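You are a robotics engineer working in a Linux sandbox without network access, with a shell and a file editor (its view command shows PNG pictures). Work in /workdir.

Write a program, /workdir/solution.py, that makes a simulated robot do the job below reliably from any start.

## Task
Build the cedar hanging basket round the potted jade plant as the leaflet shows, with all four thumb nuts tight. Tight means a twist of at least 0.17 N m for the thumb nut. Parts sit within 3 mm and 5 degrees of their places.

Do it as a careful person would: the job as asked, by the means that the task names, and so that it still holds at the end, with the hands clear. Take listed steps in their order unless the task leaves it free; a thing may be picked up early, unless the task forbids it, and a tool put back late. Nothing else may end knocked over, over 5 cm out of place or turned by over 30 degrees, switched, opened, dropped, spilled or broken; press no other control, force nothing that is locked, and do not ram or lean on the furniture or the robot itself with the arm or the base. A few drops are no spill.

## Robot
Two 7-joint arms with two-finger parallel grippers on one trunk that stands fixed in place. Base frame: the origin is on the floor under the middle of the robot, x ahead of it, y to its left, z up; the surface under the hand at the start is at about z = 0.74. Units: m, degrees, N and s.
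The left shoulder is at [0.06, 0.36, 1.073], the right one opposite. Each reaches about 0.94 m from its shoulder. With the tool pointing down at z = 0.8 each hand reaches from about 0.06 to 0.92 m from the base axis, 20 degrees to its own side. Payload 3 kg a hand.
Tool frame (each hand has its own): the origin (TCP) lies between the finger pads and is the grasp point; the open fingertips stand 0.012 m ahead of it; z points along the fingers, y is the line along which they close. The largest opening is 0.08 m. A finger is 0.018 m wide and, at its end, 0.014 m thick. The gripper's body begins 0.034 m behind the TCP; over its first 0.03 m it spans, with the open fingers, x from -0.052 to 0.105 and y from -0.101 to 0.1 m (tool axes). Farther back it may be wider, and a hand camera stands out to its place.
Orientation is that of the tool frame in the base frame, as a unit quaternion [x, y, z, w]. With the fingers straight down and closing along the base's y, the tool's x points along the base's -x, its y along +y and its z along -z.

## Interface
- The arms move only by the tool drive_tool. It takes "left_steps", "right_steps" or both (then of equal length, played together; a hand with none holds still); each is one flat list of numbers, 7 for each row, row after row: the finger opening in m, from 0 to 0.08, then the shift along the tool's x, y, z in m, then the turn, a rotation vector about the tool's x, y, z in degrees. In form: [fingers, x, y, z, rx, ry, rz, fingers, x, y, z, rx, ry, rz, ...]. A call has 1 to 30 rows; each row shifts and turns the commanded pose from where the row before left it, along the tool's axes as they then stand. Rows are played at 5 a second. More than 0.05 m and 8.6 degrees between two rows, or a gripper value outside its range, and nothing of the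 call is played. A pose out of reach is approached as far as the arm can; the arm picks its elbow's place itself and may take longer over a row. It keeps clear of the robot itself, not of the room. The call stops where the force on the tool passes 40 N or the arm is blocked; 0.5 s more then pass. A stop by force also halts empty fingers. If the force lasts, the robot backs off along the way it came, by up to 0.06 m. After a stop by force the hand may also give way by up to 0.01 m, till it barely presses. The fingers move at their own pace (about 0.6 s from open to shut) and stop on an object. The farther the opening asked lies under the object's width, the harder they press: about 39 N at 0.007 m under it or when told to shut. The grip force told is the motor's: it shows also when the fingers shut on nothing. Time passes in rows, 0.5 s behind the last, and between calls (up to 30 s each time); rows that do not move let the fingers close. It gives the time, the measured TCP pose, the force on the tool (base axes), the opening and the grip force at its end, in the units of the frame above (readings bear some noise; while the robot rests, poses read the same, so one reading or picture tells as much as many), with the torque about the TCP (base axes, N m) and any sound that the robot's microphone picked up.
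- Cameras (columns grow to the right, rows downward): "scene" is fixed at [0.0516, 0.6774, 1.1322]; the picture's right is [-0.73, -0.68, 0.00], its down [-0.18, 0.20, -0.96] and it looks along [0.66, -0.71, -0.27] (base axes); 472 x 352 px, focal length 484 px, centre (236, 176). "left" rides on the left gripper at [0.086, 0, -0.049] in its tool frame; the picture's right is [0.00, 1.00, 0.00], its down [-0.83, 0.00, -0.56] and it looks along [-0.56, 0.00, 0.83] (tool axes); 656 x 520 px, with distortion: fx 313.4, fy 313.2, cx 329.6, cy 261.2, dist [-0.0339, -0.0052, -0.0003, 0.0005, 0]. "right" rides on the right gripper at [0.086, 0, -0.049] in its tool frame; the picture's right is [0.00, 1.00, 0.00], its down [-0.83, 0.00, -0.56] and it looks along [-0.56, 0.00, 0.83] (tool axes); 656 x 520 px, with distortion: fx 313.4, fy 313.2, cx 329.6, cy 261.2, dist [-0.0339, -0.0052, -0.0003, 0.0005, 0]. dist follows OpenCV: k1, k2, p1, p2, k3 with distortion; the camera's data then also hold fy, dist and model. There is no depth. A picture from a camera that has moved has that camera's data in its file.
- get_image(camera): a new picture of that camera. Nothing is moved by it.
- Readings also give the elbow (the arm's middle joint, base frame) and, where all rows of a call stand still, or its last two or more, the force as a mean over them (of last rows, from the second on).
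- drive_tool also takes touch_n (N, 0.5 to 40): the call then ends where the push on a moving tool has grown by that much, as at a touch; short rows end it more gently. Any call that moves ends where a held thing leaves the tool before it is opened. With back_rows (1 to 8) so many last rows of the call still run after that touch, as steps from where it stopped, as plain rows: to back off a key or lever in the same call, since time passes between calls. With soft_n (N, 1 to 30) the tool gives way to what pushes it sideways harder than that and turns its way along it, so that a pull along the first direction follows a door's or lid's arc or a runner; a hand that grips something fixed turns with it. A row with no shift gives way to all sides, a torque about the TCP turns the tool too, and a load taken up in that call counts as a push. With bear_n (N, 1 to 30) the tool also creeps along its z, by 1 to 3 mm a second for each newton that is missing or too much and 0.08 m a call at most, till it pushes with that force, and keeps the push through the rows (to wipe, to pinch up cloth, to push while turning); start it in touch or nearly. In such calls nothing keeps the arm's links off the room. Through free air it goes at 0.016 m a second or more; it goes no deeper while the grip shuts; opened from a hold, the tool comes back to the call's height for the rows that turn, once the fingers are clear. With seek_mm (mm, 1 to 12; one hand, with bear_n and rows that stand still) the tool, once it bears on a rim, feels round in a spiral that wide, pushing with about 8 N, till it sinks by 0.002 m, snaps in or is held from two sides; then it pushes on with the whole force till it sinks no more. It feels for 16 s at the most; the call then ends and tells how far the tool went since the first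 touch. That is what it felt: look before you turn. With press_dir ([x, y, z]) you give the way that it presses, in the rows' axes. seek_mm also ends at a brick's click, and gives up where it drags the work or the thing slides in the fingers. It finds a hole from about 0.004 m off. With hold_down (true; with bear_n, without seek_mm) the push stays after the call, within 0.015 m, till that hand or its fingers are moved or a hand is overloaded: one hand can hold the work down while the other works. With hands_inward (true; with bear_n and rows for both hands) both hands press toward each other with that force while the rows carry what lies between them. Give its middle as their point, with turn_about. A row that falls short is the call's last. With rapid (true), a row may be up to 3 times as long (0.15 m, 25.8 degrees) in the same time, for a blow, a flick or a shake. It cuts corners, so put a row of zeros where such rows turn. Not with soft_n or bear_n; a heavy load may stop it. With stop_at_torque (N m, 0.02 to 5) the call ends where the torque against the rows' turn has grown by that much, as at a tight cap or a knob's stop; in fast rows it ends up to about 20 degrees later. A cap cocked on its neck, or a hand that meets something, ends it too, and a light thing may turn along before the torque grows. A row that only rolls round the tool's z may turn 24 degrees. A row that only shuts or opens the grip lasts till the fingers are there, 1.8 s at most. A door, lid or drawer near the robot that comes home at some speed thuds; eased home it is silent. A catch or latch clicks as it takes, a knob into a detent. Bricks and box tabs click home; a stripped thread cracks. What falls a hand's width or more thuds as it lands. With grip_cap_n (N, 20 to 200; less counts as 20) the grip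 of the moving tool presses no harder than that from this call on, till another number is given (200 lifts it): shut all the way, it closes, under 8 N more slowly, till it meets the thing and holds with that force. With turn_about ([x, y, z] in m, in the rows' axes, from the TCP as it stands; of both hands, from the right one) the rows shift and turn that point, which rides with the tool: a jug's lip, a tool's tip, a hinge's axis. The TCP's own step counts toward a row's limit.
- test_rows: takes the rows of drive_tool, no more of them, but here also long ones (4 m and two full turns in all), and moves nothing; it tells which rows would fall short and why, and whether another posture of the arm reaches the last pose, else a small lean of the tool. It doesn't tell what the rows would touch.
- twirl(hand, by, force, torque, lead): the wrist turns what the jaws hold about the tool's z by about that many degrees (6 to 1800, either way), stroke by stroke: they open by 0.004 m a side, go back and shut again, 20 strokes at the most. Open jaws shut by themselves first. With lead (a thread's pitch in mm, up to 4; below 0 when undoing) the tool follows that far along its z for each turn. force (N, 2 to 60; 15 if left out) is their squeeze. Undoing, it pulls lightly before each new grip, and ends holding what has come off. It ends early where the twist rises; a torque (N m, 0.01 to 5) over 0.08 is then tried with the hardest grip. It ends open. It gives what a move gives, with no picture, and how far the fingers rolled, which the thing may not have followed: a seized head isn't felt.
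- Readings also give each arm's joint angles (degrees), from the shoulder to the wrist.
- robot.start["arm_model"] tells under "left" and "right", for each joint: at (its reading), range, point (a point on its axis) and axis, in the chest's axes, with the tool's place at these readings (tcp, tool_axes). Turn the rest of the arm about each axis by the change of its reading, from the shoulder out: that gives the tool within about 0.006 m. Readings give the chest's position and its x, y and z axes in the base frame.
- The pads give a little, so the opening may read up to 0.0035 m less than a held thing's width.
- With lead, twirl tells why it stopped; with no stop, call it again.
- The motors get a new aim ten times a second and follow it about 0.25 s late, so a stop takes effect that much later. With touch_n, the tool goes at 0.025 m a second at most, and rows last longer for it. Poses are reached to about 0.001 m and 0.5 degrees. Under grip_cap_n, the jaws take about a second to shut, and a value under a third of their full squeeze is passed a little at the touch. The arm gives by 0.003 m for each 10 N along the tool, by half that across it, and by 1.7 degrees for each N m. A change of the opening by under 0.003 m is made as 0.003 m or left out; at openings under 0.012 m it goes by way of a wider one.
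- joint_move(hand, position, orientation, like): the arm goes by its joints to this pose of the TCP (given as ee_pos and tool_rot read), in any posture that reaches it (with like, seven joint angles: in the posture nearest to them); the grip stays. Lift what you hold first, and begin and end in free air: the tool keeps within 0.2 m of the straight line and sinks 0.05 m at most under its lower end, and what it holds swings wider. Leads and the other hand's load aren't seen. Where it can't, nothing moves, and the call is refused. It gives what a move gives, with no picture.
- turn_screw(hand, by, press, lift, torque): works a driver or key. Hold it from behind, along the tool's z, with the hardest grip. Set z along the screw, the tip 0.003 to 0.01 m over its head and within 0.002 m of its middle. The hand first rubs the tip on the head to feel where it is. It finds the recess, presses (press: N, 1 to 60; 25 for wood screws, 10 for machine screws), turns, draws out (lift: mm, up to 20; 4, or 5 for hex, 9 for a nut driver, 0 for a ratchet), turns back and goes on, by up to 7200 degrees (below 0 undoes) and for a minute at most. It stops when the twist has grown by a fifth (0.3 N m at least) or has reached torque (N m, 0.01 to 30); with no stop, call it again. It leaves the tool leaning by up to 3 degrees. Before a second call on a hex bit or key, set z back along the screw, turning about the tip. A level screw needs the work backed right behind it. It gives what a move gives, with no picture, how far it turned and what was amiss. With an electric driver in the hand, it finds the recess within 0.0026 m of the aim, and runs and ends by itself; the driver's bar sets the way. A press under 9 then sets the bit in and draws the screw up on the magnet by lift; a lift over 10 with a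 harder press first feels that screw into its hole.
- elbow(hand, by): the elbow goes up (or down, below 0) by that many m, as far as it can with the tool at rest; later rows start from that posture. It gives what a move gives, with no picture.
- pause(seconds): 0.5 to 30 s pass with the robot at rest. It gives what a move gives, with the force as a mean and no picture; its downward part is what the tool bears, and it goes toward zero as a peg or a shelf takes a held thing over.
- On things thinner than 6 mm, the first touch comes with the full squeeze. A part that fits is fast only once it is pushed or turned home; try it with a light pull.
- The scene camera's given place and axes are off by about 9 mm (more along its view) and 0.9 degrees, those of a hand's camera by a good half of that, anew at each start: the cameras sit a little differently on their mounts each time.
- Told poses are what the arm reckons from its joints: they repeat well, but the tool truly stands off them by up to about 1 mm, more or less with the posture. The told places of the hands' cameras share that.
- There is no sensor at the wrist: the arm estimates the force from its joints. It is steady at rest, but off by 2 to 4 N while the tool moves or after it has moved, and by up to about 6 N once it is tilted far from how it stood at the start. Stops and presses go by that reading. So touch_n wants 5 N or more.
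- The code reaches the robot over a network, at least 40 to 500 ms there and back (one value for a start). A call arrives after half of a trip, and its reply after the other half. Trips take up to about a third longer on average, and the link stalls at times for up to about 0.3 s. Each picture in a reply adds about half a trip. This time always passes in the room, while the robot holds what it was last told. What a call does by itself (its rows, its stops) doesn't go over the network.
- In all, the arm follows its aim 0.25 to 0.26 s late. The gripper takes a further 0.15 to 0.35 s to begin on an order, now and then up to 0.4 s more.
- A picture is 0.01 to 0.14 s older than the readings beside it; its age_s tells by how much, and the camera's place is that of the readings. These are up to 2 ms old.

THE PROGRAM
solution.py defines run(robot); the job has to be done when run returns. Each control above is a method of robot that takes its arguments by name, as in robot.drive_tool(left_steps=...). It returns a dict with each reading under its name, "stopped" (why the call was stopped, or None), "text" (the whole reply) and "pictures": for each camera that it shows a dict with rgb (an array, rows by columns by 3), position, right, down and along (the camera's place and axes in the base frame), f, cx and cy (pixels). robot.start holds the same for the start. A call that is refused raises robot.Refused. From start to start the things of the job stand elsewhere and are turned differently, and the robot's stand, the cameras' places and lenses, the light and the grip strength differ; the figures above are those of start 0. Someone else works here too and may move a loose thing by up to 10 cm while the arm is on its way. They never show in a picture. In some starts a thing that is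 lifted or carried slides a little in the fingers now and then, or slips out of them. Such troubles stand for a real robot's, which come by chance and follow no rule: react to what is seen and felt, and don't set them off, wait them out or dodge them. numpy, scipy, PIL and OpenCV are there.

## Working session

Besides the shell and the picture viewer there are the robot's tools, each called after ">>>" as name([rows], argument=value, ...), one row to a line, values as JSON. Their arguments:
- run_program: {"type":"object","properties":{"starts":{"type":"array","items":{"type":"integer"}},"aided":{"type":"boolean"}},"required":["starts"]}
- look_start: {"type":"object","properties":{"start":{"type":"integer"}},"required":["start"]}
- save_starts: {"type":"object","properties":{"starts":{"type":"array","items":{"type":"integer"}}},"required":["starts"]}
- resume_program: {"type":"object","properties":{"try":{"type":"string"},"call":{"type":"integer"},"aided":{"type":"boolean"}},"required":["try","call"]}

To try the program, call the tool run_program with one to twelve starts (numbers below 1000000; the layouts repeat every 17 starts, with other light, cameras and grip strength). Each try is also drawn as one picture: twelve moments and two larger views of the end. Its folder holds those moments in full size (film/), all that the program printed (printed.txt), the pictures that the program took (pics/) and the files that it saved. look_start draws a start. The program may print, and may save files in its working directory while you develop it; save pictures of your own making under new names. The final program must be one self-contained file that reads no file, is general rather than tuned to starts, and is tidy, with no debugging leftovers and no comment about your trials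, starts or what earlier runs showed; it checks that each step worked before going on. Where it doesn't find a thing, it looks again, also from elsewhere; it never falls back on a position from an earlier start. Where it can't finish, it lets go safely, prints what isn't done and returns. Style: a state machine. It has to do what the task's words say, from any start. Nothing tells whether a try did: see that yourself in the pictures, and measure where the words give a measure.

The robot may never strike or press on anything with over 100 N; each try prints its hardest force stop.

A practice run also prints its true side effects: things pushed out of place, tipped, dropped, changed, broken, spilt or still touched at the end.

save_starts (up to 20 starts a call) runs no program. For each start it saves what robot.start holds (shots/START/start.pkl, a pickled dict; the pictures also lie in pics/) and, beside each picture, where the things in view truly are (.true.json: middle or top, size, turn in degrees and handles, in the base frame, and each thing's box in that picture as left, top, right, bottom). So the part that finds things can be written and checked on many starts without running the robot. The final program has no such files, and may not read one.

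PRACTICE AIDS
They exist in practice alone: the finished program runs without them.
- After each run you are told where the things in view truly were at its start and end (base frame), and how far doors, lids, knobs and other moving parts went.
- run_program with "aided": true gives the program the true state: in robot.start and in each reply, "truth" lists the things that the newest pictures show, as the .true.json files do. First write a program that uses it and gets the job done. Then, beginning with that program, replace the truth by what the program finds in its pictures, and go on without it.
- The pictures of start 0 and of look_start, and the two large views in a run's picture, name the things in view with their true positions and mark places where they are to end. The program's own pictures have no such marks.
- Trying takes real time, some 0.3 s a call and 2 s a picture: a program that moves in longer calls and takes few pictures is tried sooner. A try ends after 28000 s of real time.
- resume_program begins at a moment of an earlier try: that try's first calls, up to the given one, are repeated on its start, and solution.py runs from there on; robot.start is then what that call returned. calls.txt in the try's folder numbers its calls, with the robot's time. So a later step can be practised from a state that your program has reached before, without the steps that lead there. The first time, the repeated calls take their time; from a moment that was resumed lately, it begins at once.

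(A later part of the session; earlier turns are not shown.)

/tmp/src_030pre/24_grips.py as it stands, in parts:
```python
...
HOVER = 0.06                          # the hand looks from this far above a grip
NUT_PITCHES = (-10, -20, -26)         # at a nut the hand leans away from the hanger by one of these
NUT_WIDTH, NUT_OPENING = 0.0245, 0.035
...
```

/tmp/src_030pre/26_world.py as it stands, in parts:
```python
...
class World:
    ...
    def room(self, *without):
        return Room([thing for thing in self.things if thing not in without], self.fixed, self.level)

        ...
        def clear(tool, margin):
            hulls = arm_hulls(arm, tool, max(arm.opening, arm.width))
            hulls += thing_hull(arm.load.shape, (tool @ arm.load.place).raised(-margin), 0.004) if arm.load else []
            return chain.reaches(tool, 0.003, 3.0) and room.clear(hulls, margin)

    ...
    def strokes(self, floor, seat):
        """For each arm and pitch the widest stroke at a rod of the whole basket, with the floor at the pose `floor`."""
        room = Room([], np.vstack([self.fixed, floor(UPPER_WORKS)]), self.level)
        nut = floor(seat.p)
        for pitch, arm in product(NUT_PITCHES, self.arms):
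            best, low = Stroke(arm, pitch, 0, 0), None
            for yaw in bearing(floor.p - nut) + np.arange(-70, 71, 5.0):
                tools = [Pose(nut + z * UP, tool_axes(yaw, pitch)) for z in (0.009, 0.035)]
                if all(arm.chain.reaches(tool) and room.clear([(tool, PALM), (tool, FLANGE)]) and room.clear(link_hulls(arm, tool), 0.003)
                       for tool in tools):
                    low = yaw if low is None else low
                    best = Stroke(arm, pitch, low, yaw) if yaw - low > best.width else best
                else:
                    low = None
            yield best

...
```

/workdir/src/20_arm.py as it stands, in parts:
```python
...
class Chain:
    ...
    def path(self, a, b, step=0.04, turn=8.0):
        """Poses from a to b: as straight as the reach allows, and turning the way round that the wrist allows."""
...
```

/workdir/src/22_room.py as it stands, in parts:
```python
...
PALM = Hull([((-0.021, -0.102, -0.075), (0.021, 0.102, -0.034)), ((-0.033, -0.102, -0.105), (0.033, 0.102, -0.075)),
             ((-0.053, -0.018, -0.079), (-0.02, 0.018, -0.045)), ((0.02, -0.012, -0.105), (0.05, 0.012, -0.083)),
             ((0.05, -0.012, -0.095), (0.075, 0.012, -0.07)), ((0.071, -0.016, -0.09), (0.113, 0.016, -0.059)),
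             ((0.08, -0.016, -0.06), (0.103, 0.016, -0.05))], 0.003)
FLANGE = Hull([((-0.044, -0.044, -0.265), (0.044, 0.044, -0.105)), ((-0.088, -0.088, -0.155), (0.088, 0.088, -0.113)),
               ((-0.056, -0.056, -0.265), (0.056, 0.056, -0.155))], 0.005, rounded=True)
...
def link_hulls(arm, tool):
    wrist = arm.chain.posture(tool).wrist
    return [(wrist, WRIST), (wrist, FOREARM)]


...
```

```bash
cd /workdir; cat src/10_core.py src/15_view.py src/16_fit.py; cat src/x_log.py; cat t_plan.py
```

```text
import math
from collections import namedtuple
from enum import Enum
from functools import lru_cache
from itertools import islice, product

import cv2
import numpy as np
from scipy import ndimage
from scipy.optimize import least_squares
from scipy.spatial.transform import Rotation

HANDS = ("left", "right")
UP = np.array([0.0, 0.0, 1.0])
DOWN = np.diag([-1.0, 1.0, -1.0])     # tool axes: fingers down, camera on the robot's side
OPEN = 0.08


# ---------------------------------------------------------------- poses

def spin(axis, degrees):
    """Rotation matrix about the x, y or z axis."""
    c, s = np.cos(np.radians(degrees)), np.sin(np.radians(degrees))
    i, j = {"x": (1, 2), "y": (2, 0), "z": (0, 1)}[axis]
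    R = np.eye(3)
    R[i, i], R[i, j], R[j, i], R[j, j] = c, -s, s, c
    return R


def rotation(vector):
    return cv2.Rodrigues(np.asarray(vector, float).reshape(3, 1))[0]


def rotvec(R):
    return Rotation.from_matrix(R).as_rotvec()


def wrap(degrees, period=360.0):
    return (degrees + period / 2) % period - period / 2


def bearing(v):
    return float(np.degrees(np.arctan2(v[1], v[0])))


def heading(degrees):
    return spin("z", degrees)[:, 0]


def unit(v):
    return v / np.sqrt((v * v).sum(-1, keepdims=True) + 1e-24)


def cross(a, b):
    return np.array([a[1] * b[2] - a[2] * b[1], a[2] * b[0] - a[0] * b[2], a[0] * b[1] - a[1] * b[0]])


def at_height(p, z):
    return np.array([p[0], p[1], z])


def tool_axes(yaw, pitch=0.0, roll=0.0):
    """Fingers down, the camera on the side opposite to `yaw`; a positive pitch raises the camera."""
    return spin("z", yaw) @ spin("x", roll) @ spin("y", pitch) @ DOWN


class Pose:
    """A rigid frame: origin p and axes R."""

    def __init__(self, p, R=None):
        self.p = np.array(p, float)
        self.R = np.eye(3) if R is None else np.array(R, float)

    def __matmul__(self, other):
        return Pose(self.p + self.R @ other.p, self.R @ other.R)

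    def __call__(self, points):
        return np.asarray(points) @ self.R.T + self.p

    def inverse(self):
        return Pose(-self.R.T @ self.p, self.R.T)

    def shifted(self, shift):
        return Pose(self.p + shift, self.R)

    def raised(self, dz):
        return self.shifted(dz * UP)

    def nudged(self, twist):
        """Shifted and turned about its own origin, both along the outer axes."""
        return Pose(self.p + twist[:3], rotation(twist[3:]) @ self.R)

    def twist_to(self, other):
        return np.r_[other.p - self.p, rotvec(other.R @ self.R.T)]

    def gap(self, other):
        twist = self.twist_to(other)
        return np.linalg.norm(twist[:3]), np.degrees(np.linalg.norm(twist[3:]))

    @property
    def yaw(self):
        return bearing(self.R[:, 0])

    @property
    def tilt(self):
        return float(np.degrees(np.arccos(np.clip(self.R[2, 2], -1, 1))))


def flat_pose(x, y, z, yaw):
    return Pose([x, y, z], spin("z", yaw))


# ---------------------------------------------------------------- cameras

BLENDS = {"red": (1, 0, 0), "blue": (0, 0, 1), "warm": (1, 0, -1), "gold": (0, 1, -1), "lush": (-1.3, 1, 0)}


def camera_axes(picture):
    return Rotation.from_matrix(np.stack([picture["right"], picture["down"], picture["along"]], 1)).as_matrix()


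class Lens:
    """What stays the same for a hand's camera: its mount in the tool frame and its colour cast."""

    def __init__(self, picture, tool):
        self.mount = tool.inverse() @ Pose(picture["position"], camera_axes(picture))
        self.told_axes = self.mount.R
        self.balance = np.ones(3, np.float32)

    def balance_on(self, views):
        """Takes the commonest colour, that of the table, for grey."""
        pixels = np.vstack([view.rgb[20:340:6, 20:-20:6].reshape(-1, 3) for view in views]) + 4.0
        tints = np.log(pixels / pixels[:, 1:2])
        tint = np.median(tints, 0)
        for _ in range(4):
            tint = np.median(tints[np.abs(tints - tint).max(1) < 0.06], 0)
        self.balance = np.exp(-tint).astype(np.float32)


class View:
    """A picture of a hand's camera, with projection and maps of the materials in it."""

    def __init__(self, picture, tool, opening, lens):
        self.rgb = np.asarray(picture["rgb"])
        self.lens, self.opening, self.told = lens, opening, tool
        self.axes = camera_axes(picture)
        self.focal = np.array([picture["f"], picture.get("fy", picture["f"])], float)
        self.centre = np.array([picture["cx"], picture["cy"]], float) - 0.5
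        self.dist = np.array(picture.get("dist", np.zeros(5)), float)
        self.size = np.array(self.rgb.shape[1::-1])
        self.maps, self.held = {}, []

    @property
    def tool(self):
        return Pose(self.told.p, self.axes @ self.lens.told_axes.T)

    @property
    def camera(self):
        return self.tool @ self.lens.mount

    def distort(self, x, y):
        k1, k2, p1, p2, k3 = self.dist
        r = x * x + y * y
        gain = 1 + r * (k1 + r * (k2 + r * k3))
        return x * gain + 2 * p1 * x * y + p2 * (r + 2 * x * x), y * gain + p1 * (r + 2 * y * y) + 2 * p2 * x * y

    def project(self, points):
        camera = self.camera
        q = (np.asarray(points) - camera.p) @ camera.R
        depth = np.maximum(q[..., 2], 1e-4)
        x, y = self.distort(np.clip(q[..., 0] / depth, -1.4, 1.4), np.clip(q[..., 1] / depth, -1.4, 1.4))
        return np.stack([x, y], -1) * self.focal + self.centre

    def rays(self, pixels):
        wanted = (np.asarray(pixels, float) - self.centre) / self.focal
        flat = wanted.copy()
        for _ in range(6):
            flat += wanted - np.stack(self.distort(flat[..., 0], flat[..., 1]), -1)
        return np.concatenate([flat, np.ones_like(flat[..., :1])], -1) @ self.camera.R.T

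    def on_plane(self, pixels, z):
        rays, eye = self.rays(pixels), self.camera.p
        return eye + rays * (z - eye[2]) / np.minimum(rays[..., 2:], -1e-6)

    def sample(self, name, pixels):
        """A map's values at pixel places (an array of rows by columns by 2); zero outside the picture."""
        pixels = np.asarray(pixels, np.float32)
        if not pixels.size:
            return pixels[..., 0]
        return cv2.remap(self.map(name), pixels[..., 0], pixels[..., 1], cv2.INTER_LINEAR)

    def at(self, name, points):
        return self.sample(name, self.project(points)[None])[0]

    def map(self, name):
        if name not in self.maps:
            self.maps[name] = np.ascontiguousarray(self.compute(name), np.float32)
        return self.maps[name]

    def compute(self, name):
        if name == "open":
            return self.unhidden()
        colour = self.rgb * self.lens.balance
        if name in BLENDS:
            return colour @ np.float32(BLENDS[name])
        red, green, blue = np.moveaxis(cv2.GaussianBlur(colour, (0, 0), 0.8) + 4, -1, 0)
        ruddy, yellow = np.log(red / green), np.log(green / blue)
        if name == "wood":
            return (ruddy > 0.13) & (yellow > 0.03) & (yellow < 0.22 + 0.9 * ruddy) & (red > 30)
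        if name == "brass":
            return (yellow > 0.3 + 0.9 * np.maximum(ruddy, 0)) & (ruddy > -0.12) & (red > 40)
        if name == "green":
            return (ruddy < -0.16) & (yellow > 0.08)
        grey = (np.abs(ruddy) < 0.09) & (np.abs(yellow - 0.01) < 0.11)
        level = np.median(green[grey & (self.map("open") > 0)]) if grey.mean() > 0.02 else 120.0
        if name == "table":
            return grey & (green > 0.5 * level) & (green < 1.45 * level)
        if name == "white":
            return (np.abs(ruddy) < 0.14) & (np.abs(yellow) < 0.25) & (green > min(1.3 * level, 225))
        if name == "wire":
            return np.clip(cv2.medianBlur(np.clip(red, 0, 255).astype(np.uint8), 21) / red - 1, 0, 0.6) * (ruddy < 0.15)
        raise ValueError(name)

    def unhidden(self):
        """One where the hand's own fingers and body are not in the way."""
        mask = np.zeros(self.rgb.shape[:2], np.uint8)
        mask[3:-3, 3:-3] = 1
        for low, high in finger_boxes(self.opening) + [((-0.02, -0.1, -0.045), (0.02, 0.1, -0.032))]:
            corners = self.tool(box_surface(np.array(low) - 0.001, np.array(high) + 0.001, 0.01))
            cv2.fillConvexPoly(mask, cv2.convexHull(self.project(corners).astype(np.int32)), 0)
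        return mask


def finger_boxes(opening):
    """Boxes (low and high corner, tool frame) round both fingers."""
    boxes = []
    for inner, outer, top, bottom, half in ((0.0, 0.0145, -0.006, 0.012, 0.009), (0.0, 0.02, -0.014, -0.006, 0.0095),
                                            (0.009, 0.027, -0.034, -0.014, 0.0105)):
        inner, outer = inner + opening / 2, outer + opening / 2
        boxes += [((-half, inner, top), (half, outer, bottom)), ((-half, -outer, top), (half, -inner, bottom))]
    return boxes


# ---------------------------------------------------------------- fitting shapes to pictures

# How far a pose may give in a fit: m along and degrees about the base's axes.
ON_TABLE = (0.01, 0.01, 0, 0, 0, 6.0)
STANDING = (0.01, 0.01, 0.001, 0, 0, 6.0)
KNOWN = (0.003, 0.003, 0.001, 0, 0, 1.5)
SEATED = (0.002, 0.002, 0.002, 2.0, 2.0, 2.0)
ANYHOW = (0.01, 0.01, 0.01, 8.0, 8.0, 8.0)


def first_hits(eye, rays, things):
    """For each ray (of unit length) the depth and the material of the first thing that it meets."""
    depth, material = np.full(len(rays), np.inf), np.full(len(rays), "", "U8")
    for thing in things:
        offset = thing.middle - eye
        near = np.flatnonzero(offset @ offset - (rays @ offset) ** 2 < thing.shape.radius ** 2)
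        if len(near):
            own_eye, own_rays = thing.pose.inverse()(eye), rays[near] @ thing.pose.R + 1e-12
            for part in thing.shape.solids:
                hit = part.depth(own_eye, own_rays)
                closer = hit < depth[near]
                depth[near[closer]], material[near[closer]] = hit[closer], part.material
    return depth, material


class Edges:
    """The outline of a thing where a view can show it, and how far off it the picture's own edges lie."""

    def __init__(self, thing, view, scene, reach, material, pivot):
        eye, pose = view.camera.p, thing.pose
        parts = [part for part in thing.shape.marks if material in (None, part.material)]
        outlines = [part.outline(pose.inverse()(eye)) for part in parts]
        points, along, outward = (np.vstack(column) @ pose.R.T for column in zip(*outlines))
        points = points + pose.p
        material = np.repeat([part.material for part in parts], [len(outline[0]) for outline in outlines])
        pixels = view.project(points)
        slopes = (view.project(points + 1e-4 * np.eye(3)[:, None]) - pixels) / 1e-4
        normals = unit(np.einsum("ni,inj->nj", along, slopes))[:, ::-1] * [1, -1]
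        normals *= np.where(np.einsum("ni,inj,nj->n", outward, slopes, normals) < 0, -1, 1)[:, None]
        distance = np.linalg.norm(points - eye, axis=1)
        light = np.where(np.isin(material, ("wood", "brass")), view.sample("red", (pixels - 2.5 * normals)[None])[0] / 110, 1)
        keep = np.flatnonzero((view.sample("open", pixels[None])[0] > 0.99) & (light > 0.28))
        beside = pixels[keep] + np.where(np.isin(material[keep], ("hole", "soil")), 0, 2.0)[:, None] * normals[keep]
        depth, behind = first_hits(eye, unit(view.rays(beside)), [thing] + view.held + [t for t in scene if t is not thing])
        keep = keep[(depth > distance[keep] - 0.002) & (behind != material[keep])]
        self.material, self.pixels, self.normals = material[keep], pixels[keep], normals[keep]
        self.scale = view.focal[0] / distance[keep]
        slope = np.einsum("inj,nj->ni", slopes[:, keep], self.normals)
        self.jacobian = np.hstack([slope, np.cross(points[keep] - pivot, slope)])
        self.shift = np.full(len(keep), np.nan)
        for name in np.unique(self.material):
            rows = self.material == name
            spans, (chart, least) = np.clip(reach * self.scale[rows], 2.0, 30.0), CONTRASTS[name]
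            least = least * np.clip(light[keep][rows], 0.45, 1)[:, None]
            self.shift[rows] = strongest_step(view, chart, least, self.pixels[rows], self.normals[rows], spans)


def strongest_step(view, name, least, pixels, normals, spans):
    """How far along each normal (pixels) a map steps down by at least `least`; NaN where it doesn't."""
    steps = np.arange(-np.ceil(spans.max()) - 2, np.ceil(spans.max()) + 2.1, 0.5)
    line = pixels[:, None] + steps[:, None] * normals[:, None]
    drop = ndimage.correlate1d(view.sample(name, line) / least, [0.25, 0.4, 0.35, 0, -0.35, -0.4, -0.25], 1)
    shown = ndimage.minimum_filter1d(view.sample("open", line), 7, 1) > 0.99
    peak = shown & (drop > 1) & (drop >= ndimage.maximum_filter1d(drop, 3, 1)) & (np.abs(steps) <= spans[:, None])
    worth = np.where(peak, drop * np.exp(-(steps / spans[:, None]) ** 2), 0)
    best = np.clip(worth.argmax(1), 1, len(steps) - 2)
    before, top, after = (drop[np.arange(len(best)), best + k] for k in (-1, 0, 1))
    fine = 0.25 * (before - after) / np.minimum(before - 2 * top + after, -1e-6)
    return np.where(peak.any(1), steps[best] + fine, np.nan)


def fit(thing, views, scene=(), give=ON_TABLE, reaches=(0.006, 0.003, 0.0015), material=None, frame=None, riders=()):
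    """Moves a thing's pose till its outline lies on the edges in the views; it gives along and about `frame`.

    Returns the share of the visible outline that found an edge, and the number of visible outline points.
    """
    frame = frame or Pose(thing.pose.p)
    give = np.kron(np.eye(2), frame.R) * np.r_[give[:3], np.radians(give[3:])]
    give[:3] += np.cross(give[3:].T, thing.pose.p - frame.p).T
    moved, share, count = np.zeros(6), 0.0, 0
    for reach in reaches:
        edges = [Edges(part, view, scene, reach, material, thing.pose.p) for view in views for part in (thing, *riders)]
        shift, scale = (np.concatenate([getattr(e, name) for e in edges] + [[]]) for name in ("shift", "scale"))
        found, count = np.isfinite(shift), len(shift)
        if found.sum() < 6:
            return 0.0, count
        jacobian = np.vstack([e.jacobian for e in edges])[found] @ give
        shift, scale = shift[found], scale[found]
        step = np.zeros(6)
        for slack in np.geomspace(0.6, 0.15, 6):
            weight = 1 / (1 + ((jacobian @ step - shift) / np.maximum(0.6, slack * reach * scale)) ** 2)
            step = np.linalg.solve(jacobian.T * weight @ jacobian + np.eye(6), jacobian.T * weight @ shift - moved)
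        thing.pose, moved = thing.pose.nudged(give @ step), moved + step
        share = np.sum(np.abs(jacobian @ step - shift) < np.maximum(1.2, 0.001 * scale)) / count
    return share, count


def best_views(thing, views, count=6):
    """The views that show most of a thing, and largest."""
    def worth(view):
        points = thing.pose(thing.shape.cloud[::max(1, len(thing.shape.cloud) // 60)])
        return view.at("open", points).mean() ** 2 / np.linalg.norm(view.camera.p - thing.middle)
    return [view for view in sorted(views, key=worth, reverse=True)[:count] if worth(view) > 0.1]


import pickle, time, builtins, os, copy, traceback
_LOG = open("log.txt", "w")
_CLOCK = [0.0]; _CALLS = [0]; _JOB = []; _TRUTH = [None]
def log(*a):
    _LOG.write("%7.1f " % _CLOCK[0] + " ".join(str(x) for x in a) + "\n"); _LOG.flush()
np.set_printoptions(precision=4, suppress=True, linewidth=200)
_read, _fit, _locate, _watch = Arm.read, fit, Hands.locate, Hands.watch
_COUNT = [0]
_NAMES = {"floor": "basket floor", "slat": "cedar slat", "plant": "potted jade plant", "hanger": "basket hanger", "nut": "thumb nut"}
def _look2(self):
    r = self.robot.get_image(camera=self.name)
    v = View(r["pictures"][self.name], self.pose, self.width, self.lens)
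    _COUNT[0] += 1; v.number = _COUNT[0]; _TRUTH[0] = r.get("truth")
    pic = dict(r["pictures"][self.name]); pic["rgb"] = cv2.imencode(".png", pic["rgb"], [cv2.IMWRITE_PNG_COMPRESSION, 1])[1]
    l = self.lens; told = self.pose; self.pose = v.tool
    W = _JOB[0].world if _JOB else None
    world = [(t.shape.name, t.pose.p, t.pose.R) for t in W.things] if W else []
    held = [i for i, t in enumerate(W.things) if t is self.load] if W else []
    pickle.dump(dict(hand=self.name, picture=pic, p=told.p, R=told.R, width=self.width, truth=r.get("truth"), clock=_CLOCK[0], world=world, held=held,
                     lens=(l.mount.p, l.mount.R, l.told_axes, l.balance)), open("v%03d.pkl" % _COUNT[0], "wb"))
    log("  look", _COUNT[0], self.name)
    return v
def _read2(self, reply):
    _read(self, reply); _CLOCK[0] = reply["clock"]
    extra = {k: v for k, v in reply.items() if not k.startswith(("left", "right", "chest")) and k not in ("stops so far", "text", "pictures", "truth", "clock", "stopped", "arm_model", "scene")}
    log("    .", _CALLS[0], self.name[0], self.pose.p, "yaw %.1f tilt %.1f" % (wrap(self.pose.yaw + 180), 180 - self.pose.tilt), "F", self.force, "Tz %.2f" % self.torque[2], "w", self.width, "g%.0f" % reply[self.name + "_gripper_force"],
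        "q", np.round(reply[self.name + '_joint angles']).astype(int), "el %.2f" % ((self.elbow - self.chain.shoulder) @ heading(bearing(self.chain.posture(self.pose).wrist.p - self.chain.shoulder) + 90)), "STOP " + str(self.stopped) if self.stopped else "", extra or "",
        {k: v for k, v in reply.items() if "short" in k} or "")
def truth_of(thing):
    T = [t for t in (_TRUTH[0] or []) if t["name"] == _NAMES[thing.shape.name]]
    if not T: return ""
    t = min(T, key=lambda t: np.linalg.norm(thing.middle - t["centre"]))
    return "ERR %s yaw %.1f tilt %.1f/%s" % (np.round(1000 * (thing.middle - t["centre"]), 1), wrap(thing.pose.yaw - t["yaw"], 180), thing.pose.tilt, t["tilt"])
_QUIET = [False]
def fit(thing, views, *a, **k):
    before = thing.pose; r = _fit(thing, views, *a, **k)
    if not _QUIET[0]:
        t = before.twist_to(thing.pose)
        log("      fit", thing.shape.name, "held" if k.get("frame") else [v.number for v in views], "%.2f/%d" % r, "by", np.round(1000 * t[:3], 1), np.round(np.degrees(t[3:]), 1), truth_of(thing))
    return r
Arm.look, Arm.read = _look2, _read2
def _traced(cls, name, show=lambda *a, **k: "", after=None):
    old = getattr(cls, name)
    def new(self, *a, **k):
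        log(name.upper(), show(*a, **k)); r = old(self, *a, **k)
        if after: log("  ->", name, after(r))
        return r
    setattr(cls, name, new)
def _say(m): return "%s %s %s %s yaw %.0f -> %s yaw %.0f open %.3f" % (m.arm.name, m.grip.use.name, m.thing.shape.name, m.thing.pose.p, m.thing.pose.yaw, m.goal.p, m.goal.yaw, m.grip.opening)
for _n in ("perform", "build_in", "start_nut"): _traced(Hands, _n, _say)
_traced(Hands, "line_up", after=lambda r: np.round(1000 * r, 2))
_traced(Hands, "tighten", lambda nut: nut.pose.p)
_traced(Hands, "put_away")
_SHAPES = {s.name: s for s in KIT}
def _dump(job, state):
    W = job.world
    if not W or any(a.load for a in job.arms): return
    pickle.dump(dict(state=state, level=W.level, free=np.packbits(W.free), fixed=W.fixed.astype(np.float32), goal=W.goal and (W.goal.p, W.goal.R), troubles=job.troubles,
                     things=[(t.shape.name, t.place.p, t.place.R, t.base is not None, t in W.tight) for t in W.things],
                     arms=[(a.pose.p, a.pose.R, a.opening, a.lens.mount.p, a.lens.mount.R, a.lens.told_axes, a.lens.balance) for a in job.arms], start=job.start),
                open("s%04d.pkl" % _CALLS[0], "wb"))
def _stated(name):
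    old = getattr(Job, name)
    def new(self):
        log("STATE", name, "call", _CALLS[0]); _dump(self, name.upper()); _QUIET[0] = name == "survey"; t = time.process_time()
        try: return old(self)
        except (Trouble, self.robot.Refused) as e:
            log("TROUBLE", e, "|", " ".join("%s:%d" % (f.name, f.lineno) for f in traceback.extract_tb(e.__traceback__)[1:] if f.name != "new")); raise
        finally:
            if name == "survey" and self.world:
                for x in self.world.things: log("      ", x.shape.name, x.pose.p, "%.0f %.0f" % (x.pose.yaw, x.pose.tilt), "built" if x.base else "")
    setattr(Job, name, new)
for _s in State:
    if _s is not State.DONE: _stated(_s.name.lower())
class _Counted:
    def __init__(self, robot): self._r = robot
    def __getattr__(self, name):
        x = getattr(self._r, name)
        if name in ("start", "Refused"): return x
        def call(*a, **k):
            _CALLS[0] += 1
            return x(*a, **k)
        return call
def restore(robot, path):
    d = pickle.load(open(path, "rb")); now = robot.start
    class R:
        start = d["start"]
    job = Job(R); job.robot = robot; job.start = d["start"]; job.troubles = d["troubles"]
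    for a, (p, R_, o, mp, mR, ta, b) in zip(job.arms, d["arms"]):
        a.robot = robot; a.aim = a.pose = Pose(p, R_); a.opening = a.width = o; a.lens.mount = Pose(mp, mR); a.lens.told_axes = ta; a.lens.balance = b
    things = [Thing(_SHAPES[n], Pose(p, R_)) for n, p, R_, _, _ in d["things"]]
    W = job.world = World(job.arms, d["level"], things, np.unpackbits(d["free"])[:GRID[..., 0].size].reshape(GRID.shape[:2]) > 0, d["fixed"].astype(float))
    for t, x in zip(things, d["things"]):
        t.base = W.floor if x[3] else None
        if x[4]: W.tight.append(t)
    W.goal = d["goal"] and Pose(*d["goal"]); job.hands = Hands(W)
    return job, State[d["state"]]
RESUME = None; EXPERIMENT = None
def run(robot):
    robot = _Counted(robot)
    if RESUME:
        job, state = restore(robot, RESUME); _CALLS[0] = int(RESUME[-8:-4])
    else:
        job, state = Job(robot), State.SURVEY
        job.start = {k: v for k, v in robot.start.items() if k not in ("truth", "pictures")}
        job.start["pictures"] = {h: {k: v for k, v in robot.start["pictures"][h].items() if k != "rgb"} for h in HANDS}
    _JOB.append(job)
    try: EXPERIMENT(job, state) if EXPERIMENT else job.run(state)
    finally: log("END cpu %.0f" % time.process_time())
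from dev import *
from t_find import draw
import time
SH={s.name:s for s in (FLOOR,SLAT,NUT,PLANT,HANGER)}
def world_of(d):
    w=pickle.load(open(d+"/world.pkl","rb")); arms=[Arm(FakeRobot(),h) for h in HANDS]
    fixed=w["leaves"]; fixed=fixed[fixed[:,0]>0.5]
    return World(arms,w["level"],[Thing(SH[n],Pose(p,R)) for n,p,R in w["things"]],w["free"]&(GRID[...,0]>NEAREST),fixed)
FAILS=[]
def say(m,t): return "%s:%s%s(%.2f,%.2f)>(%.2f,%.2f)%s"%(m.arm.name[0],m.grip.use.name[0] if not t else "*",m.thing.shape.name[0],*m.thing.pose.p[:2],*m.goal.p[:2],"")
def simulate(W,out,verbose=True):
    site=None; ims=[]; slow=0
    for n in range(45):
        t=time.time(); shape=next((s for s in (SLAT,PLANT,HANGER,NUT) if W.loose(s)),None)
        if shape is None: break
        final=False
        m=None if W.built() else W.toward_site()
        if m:
            if m.thing is W.floor: out.append("[%.0f]"%m.goal.yaw); W.goal=None
            elif not W.goal: out.append("tidy")
        elif shape is NUT:
            seat,st=W.next_rod(); out.append("<%d>"%max(s.width for s in st))
            m,final=W.toward(W.loose(NUT),W.nut_goals(seat,st))
        else: m,final=W.toward(W.loose(shape),W.seat_goals(shape))
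        dt=time.time()-t; slow+=dt
        out.append(say(m,final)+("{%.0fs}"%dt if dt>3 else ""))
        for a in W.arms:
            if a is not m.arm: a.pose=a.parking
        a=m.arm; a.opening=a.width=m.grip.opening
        try:
            W.route(a,(m.thing.pose@m.grip.pose).raised(HOVER)); a.pose=(m.thing.pose@m.grip.pose).raised(0.02)
            if m.grip.use in (Use.BUILD,Use.CARRY):
                a.pose=m.thing.pose@m.grip.pose; m.thing.rest_on(a); a.load=m.thing
                W.route(a,(m.goal@m.grip.pose).raised(0.09 if final else 0.02))
        except Trouble as e: out.append("!!ROUTE%d"%(a.load is not None)); FAILS.append((a,a.pose,a.load,m))
        a.load=None; m.thing.base=None; m.thing.pose=m.goal; a.pose=(m.goal@m.grip.pose).raised(HOVER)
        if final: m.thing.rest_on(W.floor)
    print(n,"moves, plan %.0fs:"%slow," ".join(out) if verbose else "")
if __name__=="__main__":
    ims=[]
    print({s.name:[sum(g.use is u for g in G) for u in Use] for s,G in GRIPS.items()})
    for d in sorted(sum([glob.glob("runs/%s*" % a) for a in sys.argv[1:]], [])):
        print(d[-7:],end=" "); 
        out=[]; W=world_of(d)
        try: simulate(W,out)
        except Exception as e:
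            print(" ".join(out),"\n   FAIL",repr(e)); pickle.dump([(t.shape.name,t.place.p,t.place.R,t.base is not None) for t in W.things],open("v/fail%s.pkl"%d.split("start")[1],"wb"))
        ims.append(draw(W.things,W.free,W.fixed))
    mont(ims,min(3,len(ims)),"v/m.png")
```

```bash
cd /workdir; cp -r src /tmp/src_030a; python3 - <<'E'
import sys; sys.path.insert(0,'/tmp'); from ed import sub
sub('src/24_grips.py','NUT_PITCHES = (-10, -20, -26) ','NUT_PITCHES = (-14, -20, -26) ')
sub('src/26_world.py','np.arange(-70, 71, 5.0):','np.arange(-50, 51, 5.0):')
sub('src/26_world.py','room.clear([(tool, PALM), (tool, FLANGE)]) and room.clear(link_hulls(arm, tool), 0.003)','room.clear([(tool, PALM), (tool, FLANGE)] + link_hulls(arm, tool), 0.003)')
E
cat dev.py | head -40; cat t_site3.py; cat t_site5.py; cat t_routes.py
```

```text
import sys, glob, pickle, json, os, re
import numpy as np, cv2
exec("".join(open(f).read() for f in sorted(glob.glob("/workdir/src/[0-9]*.py"))))
np.set_printoptions(precision=4, suppress=True, linewidth=200)
from mont import mont
def log(*a): pass
def load_view(f, lenses=None):
    d = pickle.load(open(f, "rb")); pic = dict(d["picture"]); pic["rgb"] = cv2.imdecode(pic["rgb"], 1)
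    lens = None if lenses is None else lenses.get(d["hand"])
    if lens is None:
        lens = Lens.__new__(Lens); lens.mount = Pose(d["lens"][0], d["lens"][1]); lens.told_axes = d["lens"][2]; lens.balance = d["lens"][3]
        if lenses is not None: lenses[d["hand"]] = lens
    v = View(pic, Pose(d["p"], d["R"]), d["width"], lens); v.hand = d["hand"]; v.truth = d["truth"]; v.clock = d["clock"]; v.number = int(f[-7:-4])
    v.world = [Thing({s.name: s for s in (FLOOR, SLAT, NUT, PLANT, HANGER)}[n], Pose(p, R)) for n, p, R in d.get("world", [])]
    v.load = [v.world[i] for i in d.get("held", [])]; v.held = [Thing(t.shape, t.pose) for t in v.load]
    for t in v.world:
        fl = next(x for x in v.world if x.shape is FLOOR)
        if t is not fl and t not in v.load and any((fl.pose.inverse() @ t.pose).gap(s)[0] < 0.004 for s in SEATS[t.shape]): t.rest_on(fl)
    return v
def rundir(n, start=None):
    return sorted(glob.glob("/workdir/runs/%03d_start%s" % (n, "*" if start is None else start)))[0]
def load_run(d, numbers=None, share=True):
    lenses = {} if share else None
    fs = sorted(glob.glob(d + "/v[0-9]*.pkl")) if numbers is None else [d + "/v%03d.pkl" % i for i in numbers]
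    return [load_view(f, lenses) for f in fs]
def upright(v, label=True):
    im = v.rgb[::-1, ::-1, ::-1].copy()
    if label: cv2.putText(im, str(v.number), (5, 25), 0, 0.8, (0, 255, 255), 2)
    return im
def overlay(thing, view, scene=(), size=380, reach=0.004, materials=None):
    e = Edges(thing, view, scene, reach, materials, thing.pose.p)
    px = view.project(thing.cloud); lo, hi = px.min(0), px.max(0); c = (lo + hi) / 2; h = min((hi - lo).max() / 2 + 8, 330); k = size / (2 * h)
    M = np.array([[-k, 0, size / 2 + k * c[0]], [0, -k, size / 2 + k * c[1]]])
    im = cv2.warpAffine(view.rgb[..., ::-1].copy(), M, (size, size), flags=cv2.INTER_CUBIC)
    for p, n, s in zip(e.pixels, e.normals, e.shift):
        a = M @ np.r_[p, 1]
        if np.isfinite(s):
            b = M @ np.r_[p + n * s, 1]; cv2.line(im, tuple((a * 16).astype(int)), tuple((b * 16).astype(int)), (0, 255, 255), 1, cv2.LINE_AA, 4)
        cv2.circle(im, tuple((a * 16).astype(int)), 16, (255, 255, 0) if np.isfinite(s) else (0, 0, 255), -1, cv2.LINE_AA, 4)
    cv2.putText(im, str(view.number), (5, 20), 0, 0.6, (0, 255, 255), 1)
import dev
from dev import *
R=FakeRobot(0); arms=[Arm(R,h) for h in HANDS]
W=World(arms,0.74,[Thing(FLOOR,flat_pose(.5,0,.74,0))],None,np.empty((0,3)))
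for yaw in (-15,-10,-5,0,5,10):
    print("yaw",yaw)
    for x in (.5,.54,.58,.62,.66):
        print("  x",x," ".join("%3d"%min(max(s.width for s in W.strokes(flat_pose(x,y,.74,yaw),seat)) for seat in SEATS[NUT]) for y in (-.16,-.12,-.08,-.04,0,.04,.08)))
from dev import *
R=FakeRobot(0); arms=[Arm(R,h) for h in HANDS]
W=World(arms,0.74,[Thing(FLOOR,flat_pose(.5,0,.74,0))],None,np.empty((0,3)))
for f in ((0.57,-0.06,-90),):
    F=flat_pose(f[0],f[1],.74,f[2]); print(f)
    room=Room([Thing(s,F@SEATS[s][0]) for s in (PLANT,HANGER)],np.empty((0,3)),0.74)
    for seat in SEATS[NUT]:
        for s in W.strokes(F,seat):
            if s.width>70:
                c=[]
                for yaw in np.linspace(s.low,s.high,9):
                    tool=Pose(F(seat.p)+0.009*UP,tool_axes(yaw,s.pitch))
                    c.append(room.gaps(hand_hulls(tool,0.035)[1:])[:2]+0.003)
                print("  ",F(seat.p)[:2],s.arm.name,s.pitch,"%.0f %.0f"%(s.low,s.high),*np.round(1000*np.array(c)).astype(int).T)
import re,sys,numpy as np
for run in sys.argv[1:]:
    L=open('runs/%s/log.txt'%run).read().split('\n'); print(run)
    for i,l in enumerate(L):
        if 'START_NUT' in l or 'BUILD_IN' in l:
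            out=[];t0=None
            for m in L[i+1:i+80]:
                if 'STATE' in m or '-> line_up' in m: break
                if ' . ' in m:
                    p=[float(x) for x in re.search(r'\[([^]]*)\]',m).group(1).split()]; g=int(re.search(r' g(\d+)',m).group(1)); t=float(m.split()[0])
                    if g>10 and m.split()[3]==l.split()[2][0]:
                        t0=t0 or t
                        out.append("%.1fs(%.2f %.2f %.2f %s)"%(t-t0,*p,re.search(r'yaw (\S+)',m).group(1).split('.')[0]))
            print("  ",l.split()[2][0],l.split()[4],*out[1:7])
```

```bash
cd /workdir; python3 t_site3.py; python3 t_site5.py; timeout 550 python3 -u t_plan.py 014
```

```text
yaw -15
  x 0.5  80  84  80  75  70  80  85
  x 0.54  65  75  80  70  65  65  75
  x 0.58  60  55  60  75  65  60  65
  x 0.62  60  25  35  45  55  55  50
  x 0.66   0   0  10  20  30  30  40
yaw -10
  x 0.5  85  80  80  75  70  80  75
  x 0.54  70  80  85  80  75  70  75
  x 0.58  55  60  75  80  75  65  65
  x 0.62  55  40  50  55  70  60  60
  x 0.66   0  10  20  30  40  45  50
yaw -5
  x 0.5  85  75  80  80  85  75  80
  x 0.54  80  75  80  85  80  70  70
  x 0.58  65  70  80  85  80  70  65
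  x 0.62  50  55  65  70  80  75  65
  x 0.66  10  20  35  45  50  55  60
yaw 0
  x 0.5  85  80  80  80  85  80  80
  x 0.54  80  80  70  85  85  85  70
  x 0.58  75  70  75  80  85  80  75
  x 0.62  55  65  70  80  80  80  70
  x 0.66  20  40  50  60  60  60  50
yaw 5
  x 0.5  90  85  80  75  85  80  80
  x 0.54  85  80  70  70  80  85  80
  x 0.58  75  70  65  70  80  85  80
  x 0.62  60  60  65  75  80  70  65
  x 0.66  35  55  60  55  50  45  35
yaw 10
  x 0.5  90  85  75  80  70  75  80
  x 0.54  85  75  75  70  75  80  85
  x 0.58  70  70  65  65  75  80  75
  x 0.62  65  55  60  60  70  55  50
  x 0.66  40  45  50  45  40  30  20
(0.57, -0.06, -90)
   [0.65 0.02] left -26 -175 -90 [29 29 25 30 32 33 32 30 27] [18 17 20 22 23 21 18 16 20]
   [0.49 0.02] left -14 -95 5 [23 21 26 27 24 19 24 27 13] [14 13  9 10 12 10  9 13 14]
   [0.49 0.02] left -20 -95 5 [23 26 29 30 29 24 26 29 17] [16 14 15 17 17 17 14 14 16]
   [0.49 0.02] left -26 -95 5 [24 30 32 33 31 29 26 31 19] [19 16 18 21 23 22 18 16 19]
   [ 0.49 -0.14] right -14 -5 95 [13 27 24 19 24 27 26 21 23] [14 13  9 10 12 10  9 13 14]
   [ 0.49 -0.14] right -20 -5 95 [17 29 26 24 29 30 29 26 23] [16 14 14 17 17 17 15 14 16]
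   [ 0.49 -0.14] right -26 -5 95 [19 31 26 29 31 33 32 30 24] [19 16 18 22 23 21 18 16 19]
{'slat': [4, 68, 0, 42], 'nut': [54, 18, 0, 0], 'plant': [2, 0, 0, 0], 'hanger': [6, 28, 0, 0]}
start35 18 moves, plan 4s: r:Bs(0.46,-0.04)>(0.39,0.12) r:Bn(0.54,-0.24)>(0.42,-0.30) l:Bn(0.54,-0.12)>(0.48,0.06) l:Bn(0.56,-0.06)>(0.57,0.12) [-85] r:Sf(0.72,-0.16)>(0.51,-0.12) r:*s(0.39,0.12)>(0.43,-0.13) l:*s(0.65,0.10)>(0.59,-0.11) l:*s(0.46,0.21)>(0.50,-0.04) l:*s(0.71,0.14)>(0.52,-0.20) l:*s(0.76,0.11)>(0.59,-0.11) l:Rs(0.83,0.17)>(0.80,0.17) l:*s(0.80,0.17)>(0.43,-0.13) r:*p(0.57,-0.44)>(0.51,-0.12) r:*h(0.85,-0.46)>(0.51,-0.12) <85> r:*n(0.42,-0.30)>(0.60,-0.19) <95> l:*n(0.56,0.05)>(0.58,-0.03) <100> l:*n(0.48,0.06)>(0.42,-0.05) <100> r:*n(0.57,0.12)>(0.44,-0.21)
start36 17 moves, plan 3s: r:Bn(0.60,-0.06)>(0.54,0.09) l:Bs(0.40,0.01)>(0.42,0.09) [-85] r:Sf(0.75,-0.13)>(0.51,-0.14) l:*s(0.42,0.09)>(0.43,-0.15) l:*s(0.68,0.10)>(0.59,-0.13) l:*s(0.62,0.14)>(0.50,-0.06) l:*s(0.73,0.14)>(0.52,-0.22) l:*s(0.78,0.12)>(0.59,-0.13) l:Rs(0.84,0.14)>(0.80,0.14) l:*s(0.80,0.14)>(0.43,-0.15) r:*p(0.61,-0.46)>(0.51,-0.14) r:Ch(0.89,-0.45)>(0.81,-0.45) r:*h(0.81,-0.45)>(0.51,-0.14) <90> r:*n(0.74,-0.34)>(0.60,-0.21) <100> l:*n(0.62,0.00)>(0.58,-0.05) <100> l:*n(0.54,0.09)>(0.42,-0.07) <100> r:*n(0.77,-0.28)>(0.44,-0.23)
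start37 17 moves, plan 4s: l:Bn(0.52,-0.21)>(0.39,0.09) l:Bn(0.52,-0.09)>(0.51,0.18) [90] r:Sf(0.71,-0.13)>(0.51,-0.08) l:*s(0.69,0.12)>(0.59,-0.08) r:*s(0.48,0.13)>(0.43,-0.08) l:*s(0.63,0.18)>(0.51,0.00) l:*s(0.75,0.13)>(0.51,-0.16) l:Rs(0.79,0.10)>(0.76,0.11) l:*s(0.76,0.11)>(0.59,-0.08) l:Rs(0.83,0.13)>(0.78,0.13) l:*s(0.78,0.13)>(0.43,-0.08) r:*p(0.49,-0.34)>(0.51,-0.08) r:*h(0.78,-0.48)>(0.51,-0.08) <75> r:*n(0.79,-0.27)>(0.59,-0.16) <80> l:*n(0.51,0.18)>(0.59,0.00) <100> l:*n(0.39,0.09)>(0.43,0.00) <100> r:*n(0.83,-0.35)>(0.43,-0.16)
start38 17 moves, plan 9s: l:Bn(0.49,-0.07)>(0.48,0.03){6s} l:Bn(0.55,-0.03)>(0.69,-0.00) r:Bn(0.58,-0.20)>(0.42,-0.27) [-90] r:Sf(0.72,-0.16)>(0.55,-0.12) r:*s(0.39,0.07)>(0.47,-0.12) r:*s(0.61,0.09)>(0.63,-0.12) r:*s(0.51,0.12)>(0.55,-0.04) l:*s(0.71,0.17)>(0.55,-0.20) l:*s(0.78,0.15)>(0.47,-0.12) l:Rs(0.83,0.13)>(0.78,0.13) l:*s(0.78,0.13)>(0.63,-0.12) r:*p(0.60,-0.38)>(0.55,-0.12) r:*h(0.89,-0.41)>(0.55,-0.12) <75> r:*n(0.58,-0.28)>(0.63,-0.20) <90> l:*n(0.69,-0.00)>(0.63,-0.04) <100> l:*n(0.48,0.03)>(0.47,-0.04) <100> r:*n(0.42,-0.27)>(0.47,-0.20)
start39 19 moves, plan 6s: r:Bs(0.42,0.01)>(0.45,0.15) r:Bn(0.45,-0.11)>(0.39,-0.18) r:Bn(0.54,-0.15)>(0.45,-0.27) l:Bs(0.57,0.11)>(0.60,0.21) l:Bn(0.57,-0.21)>(0.39,-0.24) [90] r:Sf(0.71,-0.13)>(0.53,-0.04) r:*s(0.45,0.15)>(0.45,-0.04) l:*s(0.60,0.21)>(0.61,-0.04) l:*s(0.78,0.17)>(0.53,0.04) l:*s(0.69,0.11)>(0.53,-0.12) l:*s(0.73,0.14)>(0.61,-0.04) l:Rs(0.84,0.13)>(0.81,0.13) l:*s(0.81,0.13)>(0.45,-0.04) r:*p(0.58,-0.32)>(0.53,-0.04) r:*h(0.71,-0.50)>(0.53,-0.04) <75> r:*n(0.69,-0.31)>(0.61,-0.12) <80> r:*n(0.45,-0.27)>(0.61,0.04) <100> l:*n(0.39,-0.24)>(0.45,0.04) <100> r:*n(0.39,-0.18)>(0.45,-0.12)
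start40 15 moves, plan 3s: r:Bs(0.55,-0.15)>(0.60,-0.42) [-90] r:Sf(0.73,-0.13)>(0.55,-0.12) l:*s(0.59,0.13)>(0.47,-0.12) r:*s(0.44,0.13)>(0.63,-0.12) r:*s(0.60,-0.42)>(0.55,-0.20) l:*s(0.71,0.22)>(0.55,-0.04) l:*s(0.77,0.09)>(0.47,-0.12) l:Rs(0.84,0.16)>(0.81,0.16) l:*s(0.81,0.16)>(0.63,-0.12) r:*p(0.46,-0.35)>(0.55,-0.12) r:*h(0.78,-0.48)>(0.55,-0.12) <75> r:*n(0.66,-0.28)>(0.63,-0.20) <90> l:*n(0.65,0.22)>(0.63,-0.04) <100> r:*n(0.76,-0.27)>(0.47,-0.04) <100> r:*n(0.83,-0.31)>(0.47,-0.20)
start41 18 moves, plan 4s: l:Bn(0.55,0.00)>(0.48,0.06) r:Bn(0.56,-0.20)>(0.42,-0.30) l:Bn(0.58,-0.15)>(0.39,0.03) [-90] r:Sf(0.73,-0.10)>(0.51,-0.14) l:*s(0.57,0.13)>(0.43,-0.14) l:*s(0.62,0.12)>(0.59,-0.14) l:*s(0.68,0.15)>(0.51,-0.06) l:*s(0.73,0.12)>(0.51,-0.22) l:*s(0.79,0.13)>(0.59,-0.14) l:Rs(0.84,0.15)>(0.81,0.15) l:*s(0.81,0.15)>(0.43,-0.14) r:*p(0.63,-0.34)>(0.51,-0.14) r:Ch(0.91,-0.42)>(0.81,-0.42) r:*h(0.81,-0.42)>(0.51,-0.14) <85> r:*n(0.42,-0.30)>(0.59,-0.22) <90> l:*n(0.48,0.06)>(0.59,-0.06) <100> l:*n(0.39,0.03)>(0.43,-0.06) <100> r:*n(0.53,0.11)>(0.43,-0.22)
start42 20 moves, plan 6s: r:Bs(0.52,-0.00)>(0.51,0.15) r:Bn(0.62,-0.20)>(0.69,-0.33) l:Bn(0.63,-0.09)>(0.48,0.09) r:Bn(0.66,-0.27)>(0.78,-0.36) [-90] r:Sf(0.79,-0.18)>(0.51,-0.08) tidy r:Bs(0.77,-0.05)>(0.78,-0.21) l:*s(0.65,0.20)>(0.59,-0.08) r:*s(0.51,0.15)>(0.43,-0.08) r:*s(0.78,-0.21)>(0.51,-0.16) l:*s(0.75,0.10)>(0.51,0.00) l:Rs(0.83,0.17)>(0.80,0.17) l:*s(0.80,0.17)>(0.59,-0.08) l:Rs(0.90,0.09)>(0.80,0.09) l:*s(0.80,0.09)>(0.43,-0.08) r:*p(0.54,-0.40)>(0.51,-0.08) r:*h(0.81,-0.50)>(0.51,-0.08) <75> r:*n(0.69,-0.33)>(0.59,-0.16) <80> l:*n(0.48,0.09)>(0.59,0.00) <100> r:*n(0.78,-0.36)>(0.43,0.00) <100> r:*n(0.86,-0.36)>(0.43,-0.16)
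start49 19 moves, plan 11s: r:Bs(0.48,-0.03)>(0.48,0.09){8s} r:Bp(0.52,-0.24)>(0.48,-0.42) r:Bn(0.64,-0.25)>(0.63,-0.33) l:Bn(0.64,-0.13)>(0.45,0.03) [85] r:Sf(0.80,-0.18)>(0.53,-0.14) r:*s(0.48,0.09)>(0.45,-0.13) r:*s(0.62,0.10)>(0.61,-0.15) l:*s(0.71,0.09)>(0.54,-0.06) l:*s(0.77,0.12)>(0.52,-0.22) l:Rs(0.84,0.09)>(0.80,0.09) l:*s(0.80,0.09)>(0.45,-0.13) l:Rs(0.89,0.09)>(0.80,0.09) l:*s(0.80,0.09)>(0.61,-0.15) r:*p(0.48,-0.42)>(0.53,-0.14) r:*h(0.79,-0.50)>(0.53,-0.14) <80> r:*n(0.63,-0.33)>(0.60,-0.23) <90> l:*n(0.45,0.03)>(0.62,-0.07) <100> r:*n(0.60,-0.39)>(0.46,-0.05) <100> r:*n(0.70,-0.35)>(0.44,-0.21)
```

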